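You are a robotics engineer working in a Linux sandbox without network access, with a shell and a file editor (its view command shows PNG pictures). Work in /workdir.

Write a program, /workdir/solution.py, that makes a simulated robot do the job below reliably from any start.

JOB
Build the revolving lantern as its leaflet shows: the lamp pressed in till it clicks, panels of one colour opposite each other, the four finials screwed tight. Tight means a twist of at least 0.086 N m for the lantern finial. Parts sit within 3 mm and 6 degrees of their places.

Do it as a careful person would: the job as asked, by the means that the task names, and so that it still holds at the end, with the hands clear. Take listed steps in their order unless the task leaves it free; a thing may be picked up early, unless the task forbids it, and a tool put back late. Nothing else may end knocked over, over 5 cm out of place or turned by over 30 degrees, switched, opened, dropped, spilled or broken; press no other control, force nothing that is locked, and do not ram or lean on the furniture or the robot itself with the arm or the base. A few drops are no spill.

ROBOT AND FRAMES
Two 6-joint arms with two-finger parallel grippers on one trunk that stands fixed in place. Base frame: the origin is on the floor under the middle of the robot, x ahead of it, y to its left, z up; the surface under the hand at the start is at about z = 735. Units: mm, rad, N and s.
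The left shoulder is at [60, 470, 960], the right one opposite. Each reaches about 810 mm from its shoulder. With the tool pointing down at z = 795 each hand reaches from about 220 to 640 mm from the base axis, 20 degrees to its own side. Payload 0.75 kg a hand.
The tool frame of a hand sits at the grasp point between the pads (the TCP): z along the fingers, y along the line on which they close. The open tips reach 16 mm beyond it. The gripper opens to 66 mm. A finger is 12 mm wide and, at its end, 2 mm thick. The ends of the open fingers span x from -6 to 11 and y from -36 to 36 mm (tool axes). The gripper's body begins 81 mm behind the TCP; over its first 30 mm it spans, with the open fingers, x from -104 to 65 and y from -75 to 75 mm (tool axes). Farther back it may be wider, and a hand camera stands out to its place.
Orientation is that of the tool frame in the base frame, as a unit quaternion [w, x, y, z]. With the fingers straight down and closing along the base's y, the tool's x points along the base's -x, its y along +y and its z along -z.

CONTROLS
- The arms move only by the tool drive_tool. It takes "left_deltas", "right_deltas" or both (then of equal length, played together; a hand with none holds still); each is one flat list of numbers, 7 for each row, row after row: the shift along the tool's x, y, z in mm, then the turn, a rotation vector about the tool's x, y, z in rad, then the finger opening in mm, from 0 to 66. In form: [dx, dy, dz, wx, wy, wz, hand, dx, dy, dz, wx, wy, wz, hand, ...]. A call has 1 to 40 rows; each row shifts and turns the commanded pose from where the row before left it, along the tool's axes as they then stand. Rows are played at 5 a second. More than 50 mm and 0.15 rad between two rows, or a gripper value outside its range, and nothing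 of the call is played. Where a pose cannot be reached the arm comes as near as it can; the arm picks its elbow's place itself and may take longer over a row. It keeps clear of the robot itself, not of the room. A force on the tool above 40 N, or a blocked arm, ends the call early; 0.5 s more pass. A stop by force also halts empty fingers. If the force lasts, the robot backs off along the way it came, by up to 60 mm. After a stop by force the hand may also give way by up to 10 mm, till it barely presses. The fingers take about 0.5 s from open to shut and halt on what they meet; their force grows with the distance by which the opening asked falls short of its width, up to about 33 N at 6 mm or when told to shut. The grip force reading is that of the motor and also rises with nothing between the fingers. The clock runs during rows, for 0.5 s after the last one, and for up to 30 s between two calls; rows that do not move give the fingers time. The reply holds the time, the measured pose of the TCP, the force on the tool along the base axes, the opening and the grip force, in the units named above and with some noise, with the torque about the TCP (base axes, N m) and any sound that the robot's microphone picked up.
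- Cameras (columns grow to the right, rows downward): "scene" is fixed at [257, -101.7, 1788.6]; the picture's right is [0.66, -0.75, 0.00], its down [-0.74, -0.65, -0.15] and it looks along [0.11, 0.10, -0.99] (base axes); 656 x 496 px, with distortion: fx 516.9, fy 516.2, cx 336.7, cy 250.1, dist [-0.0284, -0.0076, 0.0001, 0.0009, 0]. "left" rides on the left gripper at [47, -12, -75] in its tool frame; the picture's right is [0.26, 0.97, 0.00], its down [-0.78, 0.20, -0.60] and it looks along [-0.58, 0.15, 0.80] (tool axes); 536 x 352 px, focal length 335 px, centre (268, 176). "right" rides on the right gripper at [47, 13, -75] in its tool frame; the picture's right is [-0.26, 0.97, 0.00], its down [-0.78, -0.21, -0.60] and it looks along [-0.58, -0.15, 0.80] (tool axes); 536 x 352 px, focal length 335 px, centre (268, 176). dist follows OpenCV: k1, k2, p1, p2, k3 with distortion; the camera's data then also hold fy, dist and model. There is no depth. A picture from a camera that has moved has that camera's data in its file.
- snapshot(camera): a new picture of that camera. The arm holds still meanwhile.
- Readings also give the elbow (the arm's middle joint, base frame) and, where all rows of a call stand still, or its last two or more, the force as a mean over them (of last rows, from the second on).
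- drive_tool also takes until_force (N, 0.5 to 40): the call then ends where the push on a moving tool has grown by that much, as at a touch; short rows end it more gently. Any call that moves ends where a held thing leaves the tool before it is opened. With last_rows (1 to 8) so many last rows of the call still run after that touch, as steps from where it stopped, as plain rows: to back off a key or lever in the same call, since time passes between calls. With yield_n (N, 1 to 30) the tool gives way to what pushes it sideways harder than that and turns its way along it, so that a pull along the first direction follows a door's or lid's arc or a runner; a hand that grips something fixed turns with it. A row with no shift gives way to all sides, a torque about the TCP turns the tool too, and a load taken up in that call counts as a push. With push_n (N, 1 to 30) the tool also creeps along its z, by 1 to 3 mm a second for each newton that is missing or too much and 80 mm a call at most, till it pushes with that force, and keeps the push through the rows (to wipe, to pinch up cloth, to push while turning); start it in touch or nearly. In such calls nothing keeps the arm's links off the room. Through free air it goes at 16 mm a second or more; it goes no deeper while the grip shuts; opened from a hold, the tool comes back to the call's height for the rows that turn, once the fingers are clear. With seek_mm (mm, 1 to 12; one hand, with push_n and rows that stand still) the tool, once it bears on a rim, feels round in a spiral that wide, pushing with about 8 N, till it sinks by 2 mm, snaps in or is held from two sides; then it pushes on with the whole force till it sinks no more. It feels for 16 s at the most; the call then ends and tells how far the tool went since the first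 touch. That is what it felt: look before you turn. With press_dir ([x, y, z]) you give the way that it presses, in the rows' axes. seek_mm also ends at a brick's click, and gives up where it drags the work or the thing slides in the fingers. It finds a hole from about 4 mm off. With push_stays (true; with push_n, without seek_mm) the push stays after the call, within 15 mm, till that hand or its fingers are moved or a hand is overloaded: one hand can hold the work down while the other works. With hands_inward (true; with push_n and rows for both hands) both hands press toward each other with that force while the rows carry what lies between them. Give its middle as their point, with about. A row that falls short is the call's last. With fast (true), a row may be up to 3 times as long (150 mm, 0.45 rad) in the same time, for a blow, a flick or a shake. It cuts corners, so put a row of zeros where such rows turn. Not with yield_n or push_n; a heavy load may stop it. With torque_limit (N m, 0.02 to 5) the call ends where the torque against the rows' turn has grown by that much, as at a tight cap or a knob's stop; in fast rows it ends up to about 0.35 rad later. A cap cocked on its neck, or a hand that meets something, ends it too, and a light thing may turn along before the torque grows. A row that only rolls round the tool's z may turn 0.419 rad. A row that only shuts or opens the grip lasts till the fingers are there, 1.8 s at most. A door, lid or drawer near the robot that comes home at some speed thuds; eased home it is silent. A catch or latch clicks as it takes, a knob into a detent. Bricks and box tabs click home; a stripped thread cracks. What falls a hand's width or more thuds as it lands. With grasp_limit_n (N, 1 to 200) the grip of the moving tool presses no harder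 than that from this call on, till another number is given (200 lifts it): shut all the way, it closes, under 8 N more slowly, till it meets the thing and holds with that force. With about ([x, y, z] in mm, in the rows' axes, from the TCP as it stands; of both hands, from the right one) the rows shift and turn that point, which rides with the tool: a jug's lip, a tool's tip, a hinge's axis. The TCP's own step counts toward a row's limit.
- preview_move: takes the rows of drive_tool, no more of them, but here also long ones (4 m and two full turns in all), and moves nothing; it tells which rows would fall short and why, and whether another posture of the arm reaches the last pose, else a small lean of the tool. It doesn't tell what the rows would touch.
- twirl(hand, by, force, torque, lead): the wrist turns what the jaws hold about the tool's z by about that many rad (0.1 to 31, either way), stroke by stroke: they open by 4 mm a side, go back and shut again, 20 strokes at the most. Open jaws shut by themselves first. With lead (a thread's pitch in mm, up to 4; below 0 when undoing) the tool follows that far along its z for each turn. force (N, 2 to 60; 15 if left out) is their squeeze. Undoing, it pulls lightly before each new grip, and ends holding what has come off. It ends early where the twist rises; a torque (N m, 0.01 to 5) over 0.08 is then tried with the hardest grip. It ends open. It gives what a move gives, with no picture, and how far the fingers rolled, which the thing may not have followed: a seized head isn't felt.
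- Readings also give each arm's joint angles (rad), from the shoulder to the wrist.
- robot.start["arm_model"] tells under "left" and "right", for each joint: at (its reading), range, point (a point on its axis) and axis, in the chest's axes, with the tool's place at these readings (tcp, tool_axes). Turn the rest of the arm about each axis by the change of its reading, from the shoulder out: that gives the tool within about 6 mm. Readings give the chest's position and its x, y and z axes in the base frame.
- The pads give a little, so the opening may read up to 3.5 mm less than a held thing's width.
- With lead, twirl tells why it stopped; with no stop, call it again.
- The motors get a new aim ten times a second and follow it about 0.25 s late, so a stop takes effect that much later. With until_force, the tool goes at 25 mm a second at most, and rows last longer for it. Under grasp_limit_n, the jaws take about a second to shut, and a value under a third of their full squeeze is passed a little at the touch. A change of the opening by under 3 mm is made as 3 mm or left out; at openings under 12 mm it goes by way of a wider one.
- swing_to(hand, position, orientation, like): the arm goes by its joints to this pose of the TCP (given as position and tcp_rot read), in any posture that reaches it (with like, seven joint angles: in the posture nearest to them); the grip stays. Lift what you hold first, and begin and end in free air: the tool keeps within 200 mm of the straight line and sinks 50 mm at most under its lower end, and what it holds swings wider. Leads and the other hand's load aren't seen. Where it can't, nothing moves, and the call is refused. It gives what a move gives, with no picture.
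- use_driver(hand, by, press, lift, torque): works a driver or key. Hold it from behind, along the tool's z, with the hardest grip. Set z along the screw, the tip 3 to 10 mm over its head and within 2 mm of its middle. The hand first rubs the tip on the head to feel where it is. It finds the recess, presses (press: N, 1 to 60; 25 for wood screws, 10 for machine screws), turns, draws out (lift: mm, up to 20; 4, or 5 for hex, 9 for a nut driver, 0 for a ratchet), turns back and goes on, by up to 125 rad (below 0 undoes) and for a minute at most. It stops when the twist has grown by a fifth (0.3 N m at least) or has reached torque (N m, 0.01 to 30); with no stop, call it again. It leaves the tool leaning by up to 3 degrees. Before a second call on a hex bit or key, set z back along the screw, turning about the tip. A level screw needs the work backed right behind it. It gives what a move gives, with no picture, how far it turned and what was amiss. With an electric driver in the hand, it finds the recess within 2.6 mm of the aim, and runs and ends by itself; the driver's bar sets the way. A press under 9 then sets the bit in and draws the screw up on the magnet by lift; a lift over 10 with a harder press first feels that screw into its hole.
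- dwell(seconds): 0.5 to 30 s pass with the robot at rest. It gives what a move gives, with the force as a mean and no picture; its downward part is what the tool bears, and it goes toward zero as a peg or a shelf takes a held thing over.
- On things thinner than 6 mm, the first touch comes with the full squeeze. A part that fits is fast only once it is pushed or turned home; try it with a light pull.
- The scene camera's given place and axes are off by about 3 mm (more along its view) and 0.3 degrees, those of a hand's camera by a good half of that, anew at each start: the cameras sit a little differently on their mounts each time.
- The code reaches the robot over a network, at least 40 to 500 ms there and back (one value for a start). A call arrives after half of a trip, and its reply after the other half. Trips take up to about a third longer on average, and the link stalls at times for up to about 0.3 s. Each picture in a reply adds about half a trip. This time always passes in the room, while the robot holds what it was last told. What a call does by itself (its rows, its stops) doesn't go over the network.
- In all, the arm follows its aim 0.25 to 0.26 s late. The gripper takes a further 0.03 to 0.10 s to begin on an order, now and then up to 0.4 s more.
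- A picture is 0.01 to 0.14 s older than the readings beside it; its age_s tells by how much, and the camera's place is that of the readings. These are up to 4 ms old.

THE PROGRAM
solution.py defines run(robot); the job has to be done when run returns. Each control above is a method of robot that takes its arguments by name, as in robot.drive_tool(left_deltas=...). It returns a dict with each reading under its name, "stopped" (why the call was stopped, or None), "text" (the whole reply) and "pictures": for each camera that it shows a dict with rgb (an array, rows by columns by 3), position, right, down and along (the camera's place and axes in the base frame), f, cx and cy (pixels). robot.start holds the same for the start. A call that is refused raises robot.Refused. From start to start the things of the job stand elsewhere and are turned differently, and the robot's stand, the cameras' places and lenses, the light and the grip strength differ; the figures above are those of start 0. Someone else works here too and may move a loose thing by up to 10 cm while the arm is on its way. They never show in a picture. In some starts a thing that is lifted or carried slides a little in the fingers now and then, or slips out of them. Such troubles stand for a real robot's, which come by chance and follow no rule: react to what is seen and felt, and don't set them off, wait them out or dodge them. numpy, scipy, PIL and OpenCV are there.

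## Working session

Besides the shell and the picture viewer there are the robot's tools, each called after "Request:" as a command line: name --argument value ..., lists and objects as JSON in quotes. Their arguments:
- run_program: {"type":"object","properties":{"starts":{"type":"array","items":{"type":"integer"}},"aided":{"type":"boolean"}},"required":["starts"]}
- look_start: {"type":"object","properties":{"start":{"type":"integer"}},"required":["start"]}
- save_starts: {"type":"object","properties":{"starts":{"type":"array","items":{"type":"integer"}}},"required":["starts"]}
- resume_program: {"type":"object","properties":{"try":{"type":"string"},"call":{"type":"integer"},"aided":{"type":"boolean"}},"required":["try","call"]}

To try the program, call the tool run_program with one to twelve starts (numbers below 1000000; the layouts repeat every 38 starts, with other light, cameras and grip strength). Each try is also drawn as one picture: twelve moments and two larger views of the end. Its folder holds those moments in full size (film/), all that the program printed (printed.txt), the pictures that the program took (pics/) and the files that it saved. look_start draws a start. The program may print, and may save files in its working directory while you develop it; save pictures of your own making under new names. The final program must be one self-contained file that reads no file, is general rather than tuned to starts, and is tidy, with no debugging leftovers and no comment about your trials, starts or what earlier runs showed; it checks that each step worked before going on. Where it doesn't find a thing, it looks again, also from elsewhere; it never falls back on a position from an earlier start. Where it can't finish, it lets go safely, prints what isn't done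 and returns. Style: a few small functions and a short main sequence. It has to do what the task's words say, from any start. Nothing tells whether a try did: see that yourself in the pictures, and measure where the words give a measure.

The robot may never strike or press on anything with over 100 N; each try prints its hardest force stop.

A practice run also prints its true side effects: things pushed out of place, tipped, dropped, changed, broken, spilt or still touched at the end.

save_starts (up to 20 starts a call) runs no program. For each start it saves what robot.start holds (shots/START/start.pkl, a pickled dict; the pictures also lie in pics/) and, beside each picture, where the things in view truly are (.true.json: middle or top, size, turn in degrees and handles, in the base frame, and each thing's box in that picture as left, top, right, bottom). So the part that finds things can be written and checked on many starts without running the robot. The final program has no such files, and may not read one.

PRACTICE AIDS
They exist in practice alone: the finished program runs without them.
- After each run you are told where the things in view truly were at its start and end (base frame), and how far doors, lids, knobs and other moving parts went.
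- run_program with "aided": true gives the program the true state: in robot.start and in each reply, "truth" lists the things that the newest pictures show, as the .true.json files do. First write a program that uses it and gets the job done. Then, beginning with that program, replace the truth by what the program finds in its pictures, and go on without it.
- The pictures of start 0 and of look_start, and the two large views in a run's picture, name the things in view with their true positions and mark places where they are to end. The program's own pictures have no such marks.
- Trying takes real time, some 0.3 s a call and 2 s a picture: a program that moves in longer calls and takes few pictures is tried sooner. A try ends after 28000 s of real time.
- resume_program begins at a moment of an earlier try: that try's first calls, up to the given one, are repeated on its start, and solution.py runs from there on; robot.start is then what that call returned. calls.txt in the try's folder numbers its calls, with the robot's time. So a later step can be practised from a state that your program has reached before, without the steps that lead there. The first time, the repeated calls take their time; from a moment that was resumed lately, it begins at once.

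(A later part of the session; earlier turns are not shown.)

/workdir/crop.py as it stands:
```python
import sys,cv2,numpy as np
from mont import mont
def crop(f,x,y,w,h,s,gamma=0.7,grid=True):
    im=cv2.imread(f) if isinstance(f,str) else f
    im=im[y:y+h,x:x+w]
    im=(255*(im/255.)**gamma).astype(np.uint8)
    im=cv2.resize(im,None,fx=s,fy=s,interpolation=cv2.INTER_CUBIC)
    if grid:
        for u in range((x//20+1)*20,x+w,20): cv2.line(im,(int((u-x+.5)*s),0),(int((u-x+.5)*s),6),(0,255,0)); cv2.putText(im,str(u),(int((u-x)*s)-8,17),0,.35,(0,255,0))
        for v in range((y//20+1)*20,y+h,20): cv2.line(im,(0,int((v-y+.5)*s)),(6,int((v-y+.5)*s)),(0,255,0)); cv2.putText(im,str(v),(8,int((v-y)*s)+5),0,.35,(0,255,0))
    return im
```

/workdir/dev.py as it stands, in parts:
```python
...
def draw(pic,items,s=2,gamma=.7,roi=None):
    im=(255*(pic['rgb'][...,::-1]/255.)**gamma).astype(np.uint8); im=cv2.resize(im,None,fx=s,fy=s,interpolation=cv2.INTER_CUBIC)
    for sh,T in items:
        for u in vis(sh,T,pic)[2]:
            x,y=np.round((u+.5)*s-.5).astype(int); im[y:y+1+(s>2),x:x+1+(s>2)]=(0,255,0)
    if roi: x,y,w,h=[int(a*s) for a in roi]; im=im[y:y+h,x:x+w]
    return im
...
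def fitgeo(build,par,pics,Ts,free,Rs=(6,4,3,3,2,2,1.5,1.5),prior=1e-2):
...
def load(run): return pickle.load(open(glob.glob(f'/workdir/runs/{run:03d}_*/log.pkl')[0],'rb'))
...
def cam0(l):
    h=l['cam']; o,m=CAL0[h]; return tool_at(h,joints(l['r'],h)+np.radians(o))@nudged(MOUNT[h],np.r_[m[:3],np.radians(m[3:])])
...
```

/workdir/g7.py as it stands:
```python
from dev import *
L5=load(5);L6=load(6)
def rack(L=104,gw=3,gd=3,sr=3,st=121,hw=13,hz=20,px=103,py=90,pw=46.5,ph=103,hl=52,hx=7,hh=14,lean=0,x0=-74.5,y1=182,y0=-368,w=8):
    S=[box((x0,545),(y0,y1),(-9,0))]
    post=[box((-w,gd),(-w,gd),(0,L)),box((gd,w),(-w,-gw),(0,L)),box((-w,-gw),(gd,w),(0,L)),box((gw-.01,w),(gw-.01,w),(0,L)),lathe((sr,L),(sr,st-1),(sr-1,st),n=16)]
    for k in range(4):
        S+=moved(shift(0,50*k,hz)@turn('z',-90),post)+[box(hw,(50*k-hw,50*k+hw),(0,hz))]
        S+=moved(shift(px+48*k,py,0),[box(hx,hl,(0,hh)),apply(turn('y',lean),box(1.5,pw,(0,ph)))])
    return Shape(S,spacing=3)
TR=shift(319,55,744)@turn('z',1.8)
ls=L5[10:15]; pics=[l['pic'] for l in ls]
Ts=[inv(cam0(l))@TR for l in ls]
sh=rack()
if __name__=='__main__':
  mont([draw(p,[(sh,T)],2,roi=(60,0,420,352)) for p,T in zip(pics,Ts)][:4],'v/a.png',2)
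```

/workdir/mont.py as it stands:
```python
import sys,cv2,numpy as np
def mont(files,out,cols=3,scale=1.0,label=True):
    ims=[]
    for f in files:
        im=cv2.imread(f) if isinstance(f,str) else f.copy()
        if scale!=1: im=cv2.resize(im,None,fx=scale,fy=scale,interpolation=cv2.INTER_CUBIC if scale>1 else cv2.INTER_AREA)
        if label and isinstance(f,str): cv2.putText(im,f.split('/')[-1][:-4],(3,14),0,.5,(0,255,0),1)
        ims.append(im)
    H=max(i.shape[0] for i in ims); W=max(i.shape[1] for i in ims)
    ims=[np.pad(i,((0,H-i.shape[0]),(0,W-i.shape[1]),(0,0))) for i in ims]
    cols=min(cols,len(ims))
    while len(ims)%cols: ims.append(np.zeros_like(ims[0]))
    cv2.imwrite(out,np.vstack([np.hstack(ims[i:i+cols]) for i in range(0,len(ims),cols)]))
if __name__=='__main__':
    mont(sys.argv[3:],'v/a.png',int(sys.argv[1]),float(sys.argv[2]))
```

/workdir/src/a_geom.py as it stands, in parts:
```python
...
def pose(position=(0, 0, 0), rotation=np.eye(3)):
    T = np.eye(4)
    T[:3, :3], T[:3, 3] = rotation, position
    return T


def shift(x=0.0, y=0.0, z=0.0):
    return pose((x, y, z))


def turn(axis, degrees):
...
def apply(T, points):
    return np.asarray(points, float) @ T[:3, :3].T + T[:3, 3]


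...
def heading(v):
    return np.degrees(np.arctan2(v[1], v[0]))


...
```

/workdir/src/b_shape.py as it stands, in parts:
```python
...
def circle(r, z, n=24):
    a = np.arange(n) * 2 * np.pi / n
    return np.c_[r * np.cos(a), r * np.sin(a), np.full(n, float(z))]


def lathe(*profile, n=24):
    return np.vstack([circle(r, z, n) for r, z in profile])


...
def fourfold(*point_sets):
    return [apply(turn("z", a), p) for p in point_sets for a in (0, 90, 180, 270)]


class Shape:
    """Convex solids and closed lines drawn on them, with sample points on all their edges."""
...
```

View /workdir/v/a.png

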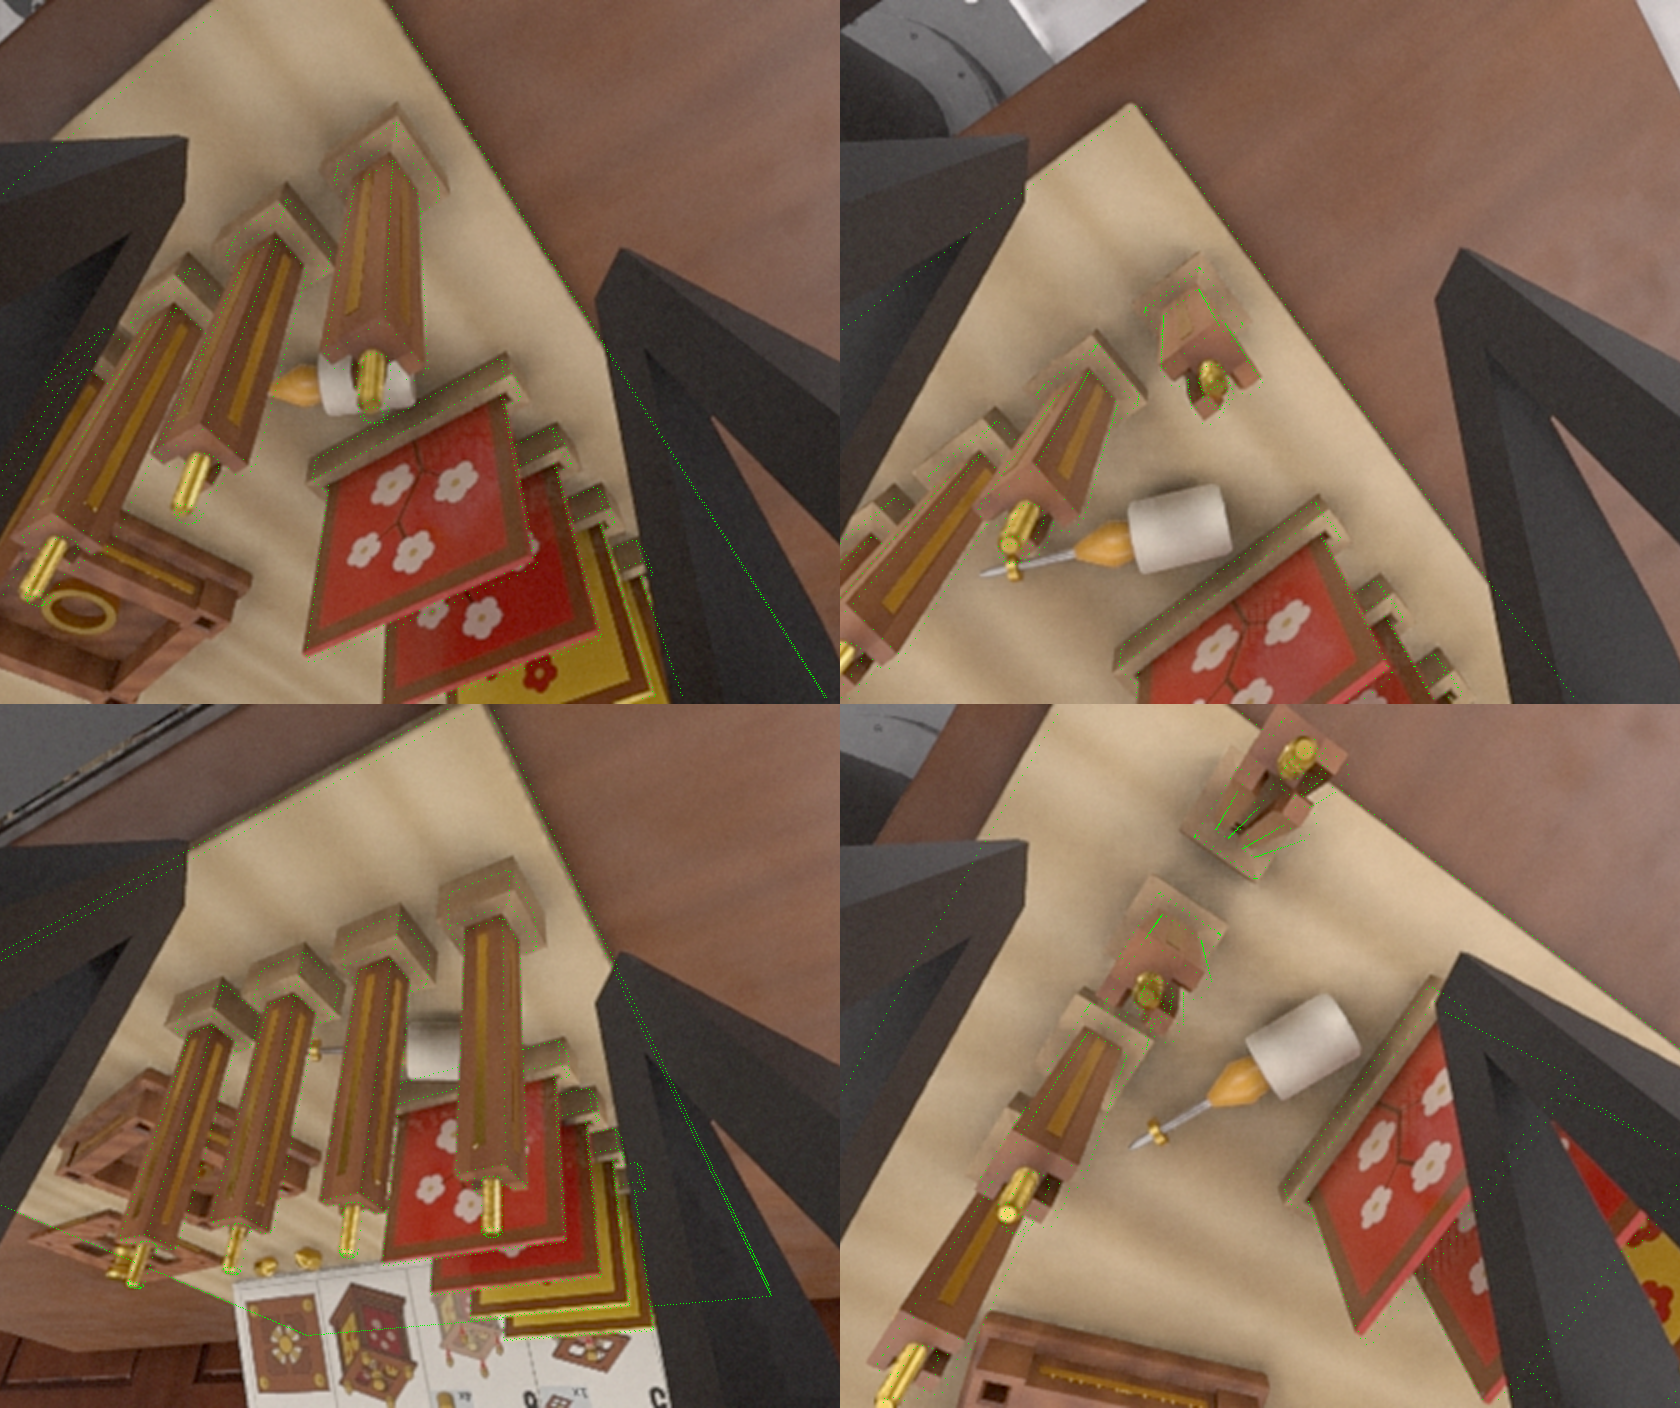

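```bash
cd /workdir; cat > g8.py <<'E'
from g7 import *
par=dict(L=104,gw=3,gd=3,sr=2.7,st=121,hw=15,hz=20,px=103,py=90,hl=52,hx=7,hh=14,lean=0,x0=-74.5,y1=182,w=8,ph=103,pw=46.5)
l6=[l for l in L6 if l['cam']=='left' and l['tag']=='cal'][:6]
pics+= [l['pic'] for l in l6]; Ts+=[inv(cam0(l))@TR for l in l6]
par,Ts=fitgeo(rack,par,pics,Ts,list(par),Rs=(4,3,2,2,1.5))
print([gap(inv(cam0(l))@TR,T)[:3] for l,T in zip(ls,Ts)])
ims=[draw(pics[3],[(rack(**par),Ts[3])],4,roi=(170,0,160,150)),draw(pics[4],[(rack(**par),Ts[4])],2,roi=(140,50,320,300))]
def roof(S=50,t=8,hr=3.3,wi=38,cb=35,bw=5,bt=8,kr=10,k1=31,nr=6,n0=14,n1=20,fr=10,W=65):
    return Shape(fourfold(box((cb,W),(cb,W),(0,t)),box((wi,W),cb,(0,t)))+[box(wi,bw,(0,bt)),box(bw,wi,(0,bt)),lathe((fr,bt),(nr,n0)),lathe((nr,n0),(nr,n1)),lathe((kr-2,n1),(kr,n1+2),(kr,k1-1),(kr-1,k1+1))],fourfold(apply(shift(S,S),circle(hr,t,12))))
T=shift(555,-274,744)@turn('z',7); lr=L5[3:5]
par=dict(t=8,hr=3.3,wi=38,cb=35,bw=5,bt=8,kr=10,k1=31,nr=6,n0=14,n1=20,fr=10,W=65)
T2=[inv(cam0(l))@T for l in lr]; p2=[l['pic'] for l in lr]
par,T2=fitgeo(roof,par,p2,T2,[],Rs=(10,8,6,4))
par,T2=fitgeo(roof,par,p2,T2,list(par))
ims+=[draw(p,[(roof(**par),T)],2,roi=(110,30,320,300)) for p,T in zip(p2,T2)]
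mont(ims,'v/a.png',2)
E
python3 g8.py
```

```text
rms [0.5  0.33 0.42 0.51 0.41 0.44 0.53 0.37 0.52 0.41 0.42]
{'L': (105.35, 0.14), 'gw': (3.1, 0.05), 'gd': (2.78, 0.07), 'sr': (2.38, 0.02), 'st': (121.49, 0.15), 'hw': (16.11, 0.04), 'hz': (19.6, 0.13), 'px': (102.15, 0.15), 'py': (90.23, 0.06), 'hl': (54.87, 0.07), 'hx': (6.17, 0.13), 'hh': (17.22, 0.13), 'lean': (0.95, 0.11), 'x0': (-73.74, 0.17), 'y1': (180.14, 0.08), 'w': (8.0, 0.02), 'ph': (102.78, 0.17), 'pw': (46.49, 0.05)}
[array([-0.68, -2.1 , -2.26]), array([-0.52, -1.69, -0.87]), array([-0.45, -1.06, -2.21]), array([-1.29, -2.42,  0.08]), array([-0.05, -0.7 , -1.28])]
rms [1.24 1.2 ]
{}
rms [0.27 0.3 ]
{'t': (7.21, 0.06), 'hr': (3.29, 0.09), 'wi': (40.05, 0.08), 'cb': (35.04, 0.09), 'bw': (5.03, 0.05), 'bt': (7.17, 0.08), 'kr': (11.74, 0.08), 'k1': (30.14, 0.16), 'nr': (6.47, 0.33), 'n0': (15.0, 0.45), 'n1': (20.16, 0.14), 'fr': (12.92, 0.09), 'W': (64.91, 0.11)}
```

View /workdir/v/a.png

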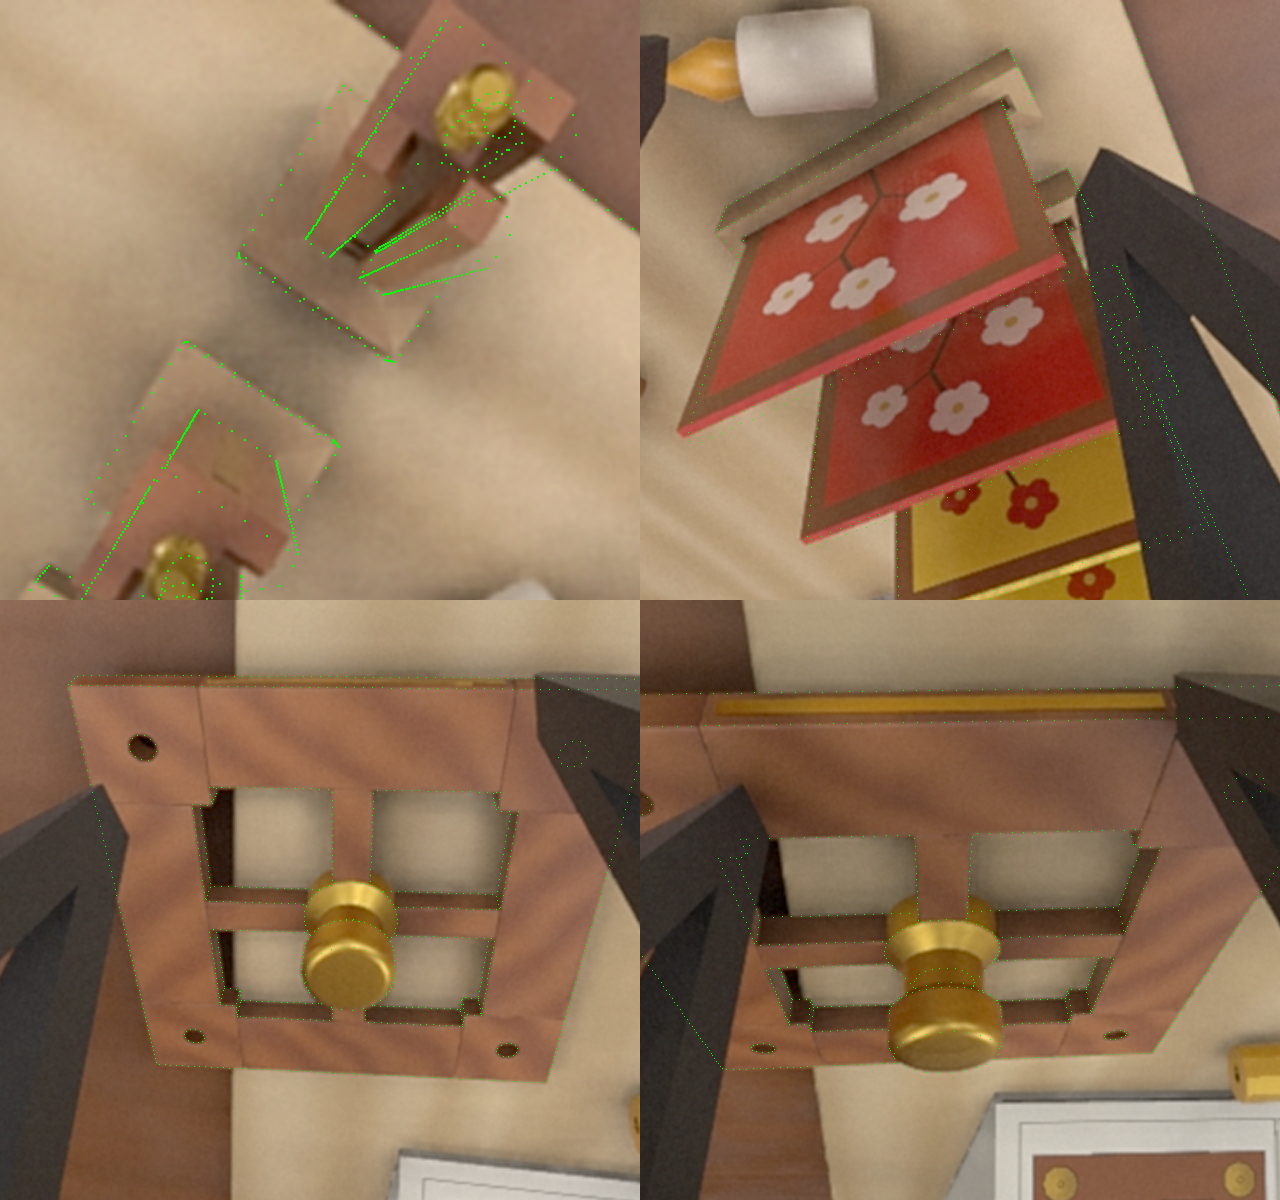

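```bash
cd /workdir; cat > g9.py <<'E'
from dev import *
L5=load(5)
def ray(l,uv,z):
    C=cam0(l); p=l['pic']; d=C[:3,:3]@[(uv[0]-p['cx']+.5)/p['f'],(uv[1]-p['cy']+.5)/p['f'],1]; return C[:3,3]+d*(z-C[2,3])/d[2]
def lying(l,a,b,z):
    A,B=ray(l,a,z),ray(l,b,z); print(np.linalg.norm(B-A)); return pose(A)@turn('z',heading(B-A))@turn('y',90)
def lamp(r=14,h=34,f0=7,f1=8.5,fz=44,f2=60,f3=2.5,sr=1.3,c0=83,c1=86,cr=4.5,t=97):
    return Shape([lathe((r-1,0),(r,1),(r,h-1),(r-1,h)),lathe((f0,h),(f1,fz),(f3,f2),n=16),lathe((sr,f2),(sr,t-4),(.3,t),n=12),lathe((cr,c0),(cr,c1),n=16)],spacing=1.5)
def finial(r=9.3,h=15,r1=7,h1=19,r2=3,h2=22,t=25):
    return Shape([lathe((r,0),(r,h),(r1,h1),(r2,h2),(.3,t),n=20)],spacing=1)
def drum(r=27,h=56,hr=6,ht=63):
    return Shape([lathe((r,0),(r,h),n=32),lathe((hr,h),(hr,ht))])
ims=[]
ls=[L5[13],L5[11]]; Ts=[inv(cam0(L5[13]))@lying(L5[13],(310,157),(205,221),758),inv(cam0(L5[11]))@lying(L5[11],(254,260),(130,288),758)]; ps=[l['pic'] for l in ls]
par=dict(h=34,f0=7,f1=8.5,fz=44,f2=60,f3=2.5,sr=1.3,c0=83,c1=86,cr=4.5,r=14)
par,Ts=fitgeo(lamp,par,ps,Ts,[],Rs=(4,3,3));par,Ts=fitgeo(lamp,par,ps,Ts,list(par),Rs=(4,3,3,2,2))
ims+=[draw(ps[0],[(lamp(**par),Ts[0])],4,roi=(185,120,150,120)),draw(ps[1],[(lamp(**par),Ts[1])],4,roi=(120,210,150,120))]
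ls=[L5[7],L5[8],L5[9],L5[8]]; ps=[l['pic'] for l in ls]
Ts=[inv(cam0(l))@lying(l,a,b,753) for l,a,b in zip(ls,[(242,195),(250,163),(216,215),(277,286)],[(301,211),(252,217),(270,218),(222,289)])]
par=dict(r=9.3,h=15,r1=7,h1=19,r2=3,h2=22)
par,Ts=fitgeo(finial,par,ps,Ts,[],Rs=(4,3,3));par,Ts=fitgeo(finial,par,ps,Ts,list(par),Rs=(3,3,2,2))
ims+=[draw(ps[0],[(finial(**par),Ts[0])],6,roi=(220,160,100,80)),draw(ps[1],[(finial(**par),Ts[1])],6,roi=(200,140,100,80))]
ls=L5[5:7]; ps=[l['pic'] for l in ls]; Ts=[inv(cam0(l))@shift(302,-241,744) for l in ls]
par=dict(h=56,hr=6,ht=63)
par,Ts=fitgeo(drum,par,ps,Ts,[],Rs=(6,4,3,3));par,Ts=fitgeo(drum,par,ps,Ts,list(par),Rs=(4,3,3,2,2))
ims+=[draw(ps[0],[(drum(**par),Ts[0])],3,roi=(200,100,200,160)),draw(ps[1],[(drum(**par),Ts[1])],3,roi=(160,115,200,160))]
print([apply(cam0(l)@T,[0,0,0]) for l,T in zip(ls,Ts)])
mont(ims,'v/a.png',2)
E
python3 g9.py
```

```text
95.52895167809451
98.33863580056199
rms [0.79 0.6 ]
{}
rms [0.44 0.44]
{'h': (37.82, 0.22), 'f0': (7.12, 0.42), 'f1': (9.04, 0.27), 'fz': (47.12, 0.68), 'f2': (60.86, 0.32), 'f3': (2.78, 0.31), 'sr': (1.37, 0.1), 'c0': (83.62, 0.3), 'c1': (86.77, 0.36), 'cr': (4.78, 0.29), 'r': (14.44, 0.12)}
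24.340709962891392
25.0620053250339
24.59223497967305
25.89335810248198
rms [0.78 0.68 0.4  0.65]
{}
rms [0.47 0.48 0.33 0.37]
{'r': (9.24, 0.06), 'h': (14.6, 0.23), 'r1': (6.06, 0.54), 'h1': (19.36, 0.62), 'r2': (3.0, 1.83), 'h2': (22.0, 1.83)}
rms [0.73 1.07]
{}
rms [0.57 0.73]
{'h': (53.79, 0.72), 'hr': (6.31, 0.09), 'ht': (60.14, 0.74)}
[array([ 301.2 , -240.41,  745.86]), array([ 300.  , -241.98,  748.13])]
```

View /workdir/v/a.png

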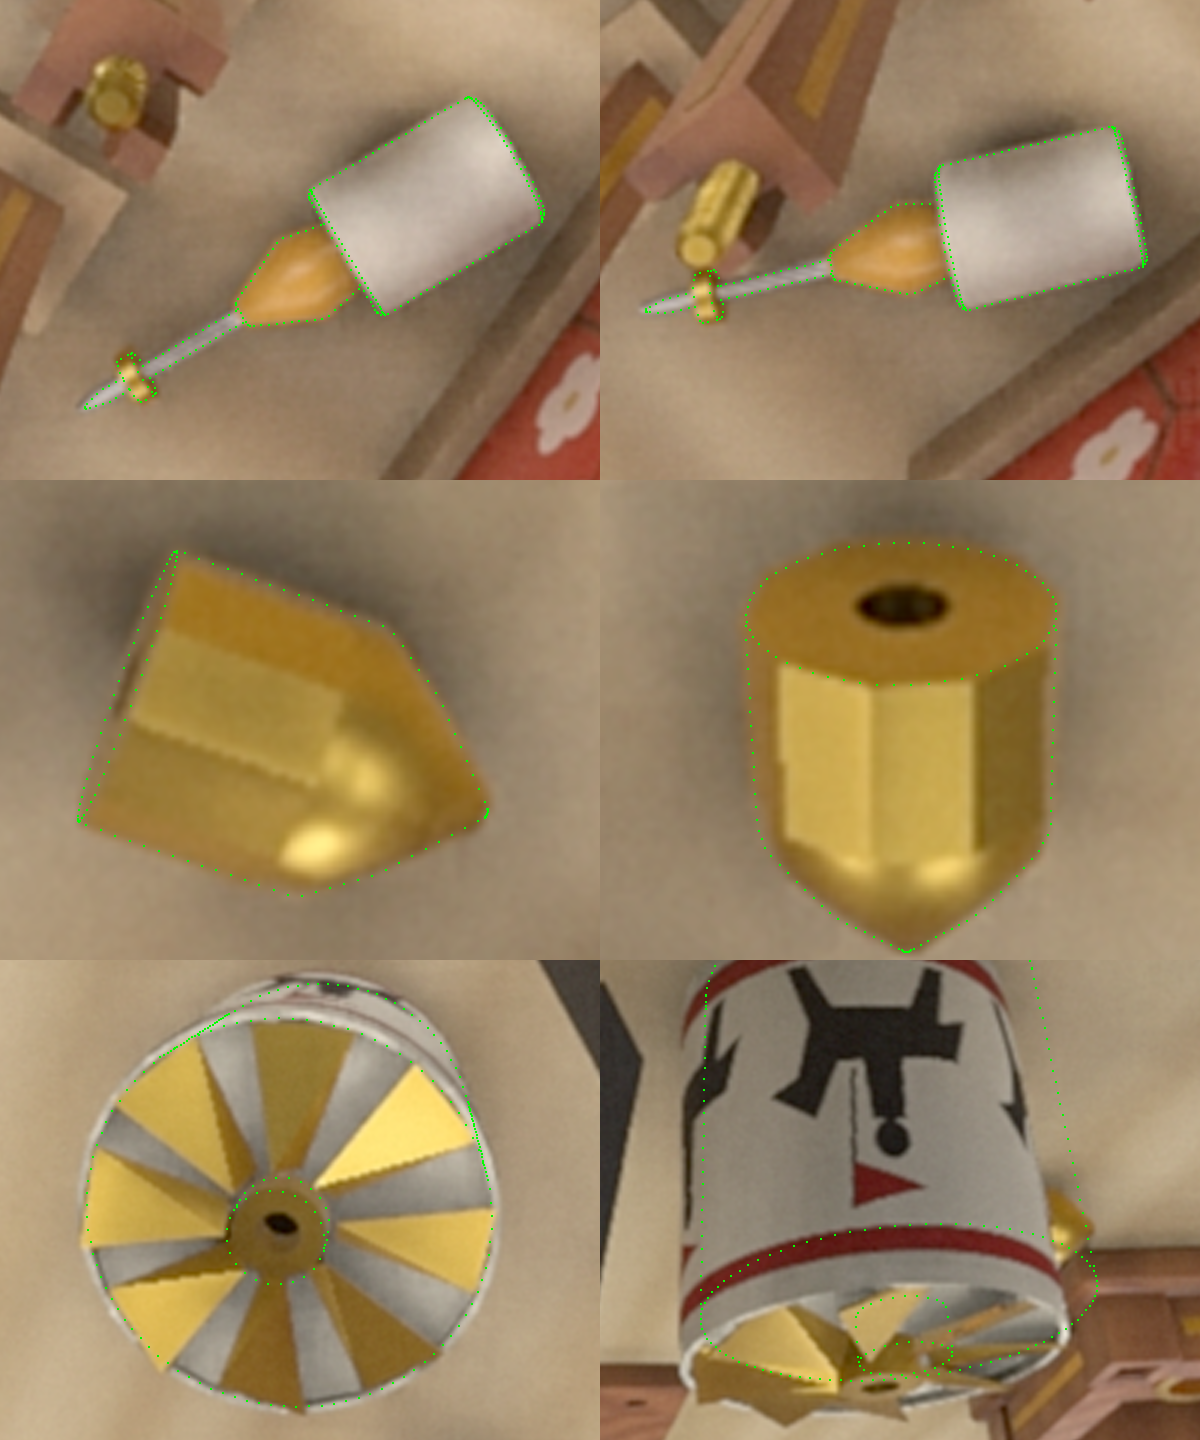

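```bash
cd /workdir && ls && cat src/a_geom.py src/b_shape.py src/c_kin.py
```

```text
__pycache__
cal6.pkl
crop.py
dev.py
g1.py
g2.py
g3.py
g4.py
g5.py
g6.py
g7.py
g8.py
g9.py
mont.py
pics
runs
shots
solution.py
src
start0
tr.py
v
xl.py
import itertools

import cv2
import numpy as np
from scipy.spatial import ConvexHull
from scipy.spatial.transform import Rotation

UP = np.array([0.0, 0.0, 1.0])


# ---------------------------------------------------------------- poses (4 x 4, mm)

def unit(v):
    v = np.asarray(v, float)
    return v / (np.linalg.norm(v, axis=-1, keepdims=True) + 1e-12)


def pose(position=(0, 0, 0), rotation=np.eye(3)):
    T = np.eye(4)
    T[:3, :3], T[:3, 3] = rotation, position
    return T


def shift(x=0.0, y=0.0, z=0.0):
    return pose((x, y, z))


def turn(axis, degrees):
    i = "xyz".index(axis)
    j, k = (i + 1) % 3, (i + 2) % 3
    T = np.eye(4)
    T[j, j] = T[k, k] = np.cos(np.radians(degrees))
    T[k, j] = np.sin(np.radians(degrees))
    T[j, k] = -T[k, j]
    return T


def inv(T):
    return pose(-T[:3, :3].T @ T[:3, 3], T[:3, :3].T)


def apply(T, points):
    return np.asarray(points, float) @ T[:3, :3].T + T[:3, 3]


def nudged(T, step):
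    """T shifted by step[:3] and turned about its own origin by step[3:], along the outer axes."""
    return pose(T[:3, 3] + step[:3], cv2.Rodrigues(np.array(step[3:], float))[0] @ T[:3, :3])


def gap(A, B):
    """The step that nudges A to B."""
    return np.r_[B[:3, 3] - A[:3, 3], Rotation.from_matrix(B[:3, :3] @ A[:3, :3].T).as_rotvec()]


def heading(v):
    return np.degrees(np.arctan2(v[1], v[0]))


def wrap(degrees, period=360.0):
    return (degrees + period / 2) % period - period / 2


def angle(a, b):
    return np.degrees(np.arccos(np.clip(unit(a) @ unit(b), -1, 1)))


# ---------------------------------------------------------------- shapes

def box(x, y, z):
    """Corners of a box; each side is a (from, to) pair or a half width."""
    return np.array(list(itertools.product(*[s if np.ndim(s) else (-s, s) for s in (x, y, z)])), float)


def circle(r, z, n=24):
    a = np.arange(n) * 2 * np.pi / n
    return np.c_[r * np.cos(a), r * np.sin(a), np.full(n, float(z))]


def lathe(*profile, n=24):
    return np.vstack([circle(r, z, n) for r, z in profile])


def square(half, z):
    return box(half, half, (z, z))[[0, 2, 6, 4]]


def fourfold(*point_sets):
    return [apply(turn("z", a), p) for p in point_sets for a in (0, 90, 180, 270)]


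class Shape:
    """Convex solids and closed lines drawn on them, with sample points on all their edges."""

    def __init__(self, solids, lines=(), spacing=2.0):
        hulls = [ConvexHull(s) for s in solids]
        faces = [np.unique(h.equations.round(5), axis=0) for h in hulls]
        self.solids = [s[h.vertices] for s, h in zip(solids, hulls)]
        self.planes = np.vstack(faces)
        self.first = np.cumsum([0] + [len(f) for f in faces[:-1]])
        edges = [e for h in hulls for e in self.hull_edges(h)]
        edges += [(a, b, UP, UP) for line in lines for a, b in zip(line, np.roll(line, 1, 0))]
        rows = []
        for a, b, n1, n2 in edges:
            n = max(1, round(np.linalg.norm(b - a) / spacing))
            rows += [(a + (b - a) * (i + 0.5) / n, unit(b - a), n1, n2) for i in range(n)]
        points, along, n1, n2 = np.array(rows).transpose(1, 0, 2)
        bend = (n1 * n2).sum(1)
        filled = sum(self.depth(points + 0.1 * d) < 0 for d in (n1 - n2, n2 - n1, n1 + n2))
        keep = (bend > 0.5) | (filled % 2 == 0)
        self.points, self.along, self.n1, self.n2 = points[keep], along[keep], n1[keep], n2[keep]
        self.smooth = ((bend > 0.8) & (bend < 0.99999))[keep]

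    @staticmethod
    def hull_edges(hull):
        for i, (corners, others) in enumerate(zip(hull.simplices, hull.neighbors)):
            for k, j in enumerate(others):
                n1, n2 = hull.equations[i, :3], hull.equations[j, :3]
                if i < j and n1 @ n2 < 0.9999:
                    yield (*hull.points[np.delete(corners, k)], n1, n2)

    def depth(self, points):
        """About how far each point lies outside the shape; below 0 inside it."""
        d = points @ self.planes[:, :3].T + self.planes[:, 3]
        return np.maximum.reduceat(d, self.first, axis=1).min(1)

    def hides(self, points, eye):
        """Which of the points the shape hides from the eye."""
        ray = eye - points
        outside = points @ self.planes[:, :3].T + self.planes[:, 3] + 0.05
        rate = ray @ self.planes[:, :3].T + 1e-9
        at = -outside / rate
        enter = np.maximum.reduceat(np.where(rate < 0, at, 0), self.first, axis=1)
        leave = np.minimum.reduceat(np.where(rate > 0, at, 1), self.first, axis=1)
        return (np.maximum(enter, 0) < np.minimum(leave, 1)).any(1)

    def outline(self, eye):
        """Indices of the edge samples that show from the eye."""
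        ray = eye - self.points
        grazed = (ray * self.n1).sum(1) * (ray * self.n2).sum(1) < 0
        index = np.flatnonzero(~self.smooth | grazed)
        return index[~self.hides(self.points[index], eye)]


# ---------------------------------------------------------------- the arms' geometry

SHOULDER = {"left": np.array([60.0, 470.0, 960.0]), "right": np.array([60.0, -470.0, 960.0])}
SIGN = {"left": np.array([-1, 1, 1, -1, 1, -1]), "right": np.ones(6)}
UPPER_ARM, FOREARM, HAND = np.array([60.0, 0.0, 300.0]), 300.0, 199.7
LOWEST = np.array([-3.0, -1.75, 0.33, -3.0, -1.78, -2.98])
HIGHEST = np.array([3.0, 1.18, 3.0, 3.0, 2.14, 2.98])


def links(side, q):
    """The frames of the six joints, then that of the tool."""
    steps = [SHOULDER[side], (0, 0, 0), UPPER_ARM, (0, 0, FOREARM), (0, 0, 0), (0, 0, 0)]
    frames, T = [], np.eye(4)
    for step, axis, a in zip(steps, "zyyzyz", np.degrees(q)):
        T = T @ pose(step) @ turn(axis, a)
        frames.append(T)
    return frames + [T @ shift(z=HAND)]


def tool_at(side, q):
    return links(side, q)[-1]


def jacobian(side, q):
    frames = links(side, q)
    axes = np.array([T[:3, i] for T, i in zip(frames, (2, 1, 1, 2, 1, 2))])
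    arms = frames[-1][:3, 3] - np.array([T[:3, 3] for T in frames[:-1]])
    return np.vstack([np.cross(axes, arms).T, axes.T])


def joints_for(side, T, near=None):
    """Joint angles for a tool pose, in the wrist posture nearest to `near`; None out of reach."""
    w = T[:3, 3] - HAND * T[:3, 2] - SHOULDER[side]
    upper, lean, far = np.linalg.norm(UPPER_ARM), np.arctan2(UPPER_ARM[0], UPPER_ARM[2]), np.linalg.norm(w)
    cosine = (far ** 2 - upper ** 2 - FOREARM ** 2) / (2 * upper * FOREARM)
    if abs(cosine) > 1:
        return None
    bend = np.arccos(cosine)
    waist, elbow = np.arctan2(w[1], w[0]), bend + lean
    shoulder = np.arctan2(np.hypot(w[0], w[1]), w[2]) - np.arcsin(FOREARM * np.sin(bend) / far) - lean
    R = (turn("z", np.degrees(waist)) @ turn("y", np.degrees(shoulder + elbow)))[:3, :3].T @ T[:3, :3]
    options = [np.array([waist, shoulder, elbow, np.arctan2(s * R[1, 2], s * R[0, 2]),
                         s * np.arccos(np.clip(R[2, 2], -1, 1)), np.arctan2(s * R[2, 1], -s * R[2, 0])])
               for s in (1, -1)]
    options.sort(key=lambda q: abs(q[3]) if near is None else np.abs(q - near).sum())
    return next((q for q in options if np.all(q >= LOWEST) and np.all(q <= HIGHEST)), None)
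```

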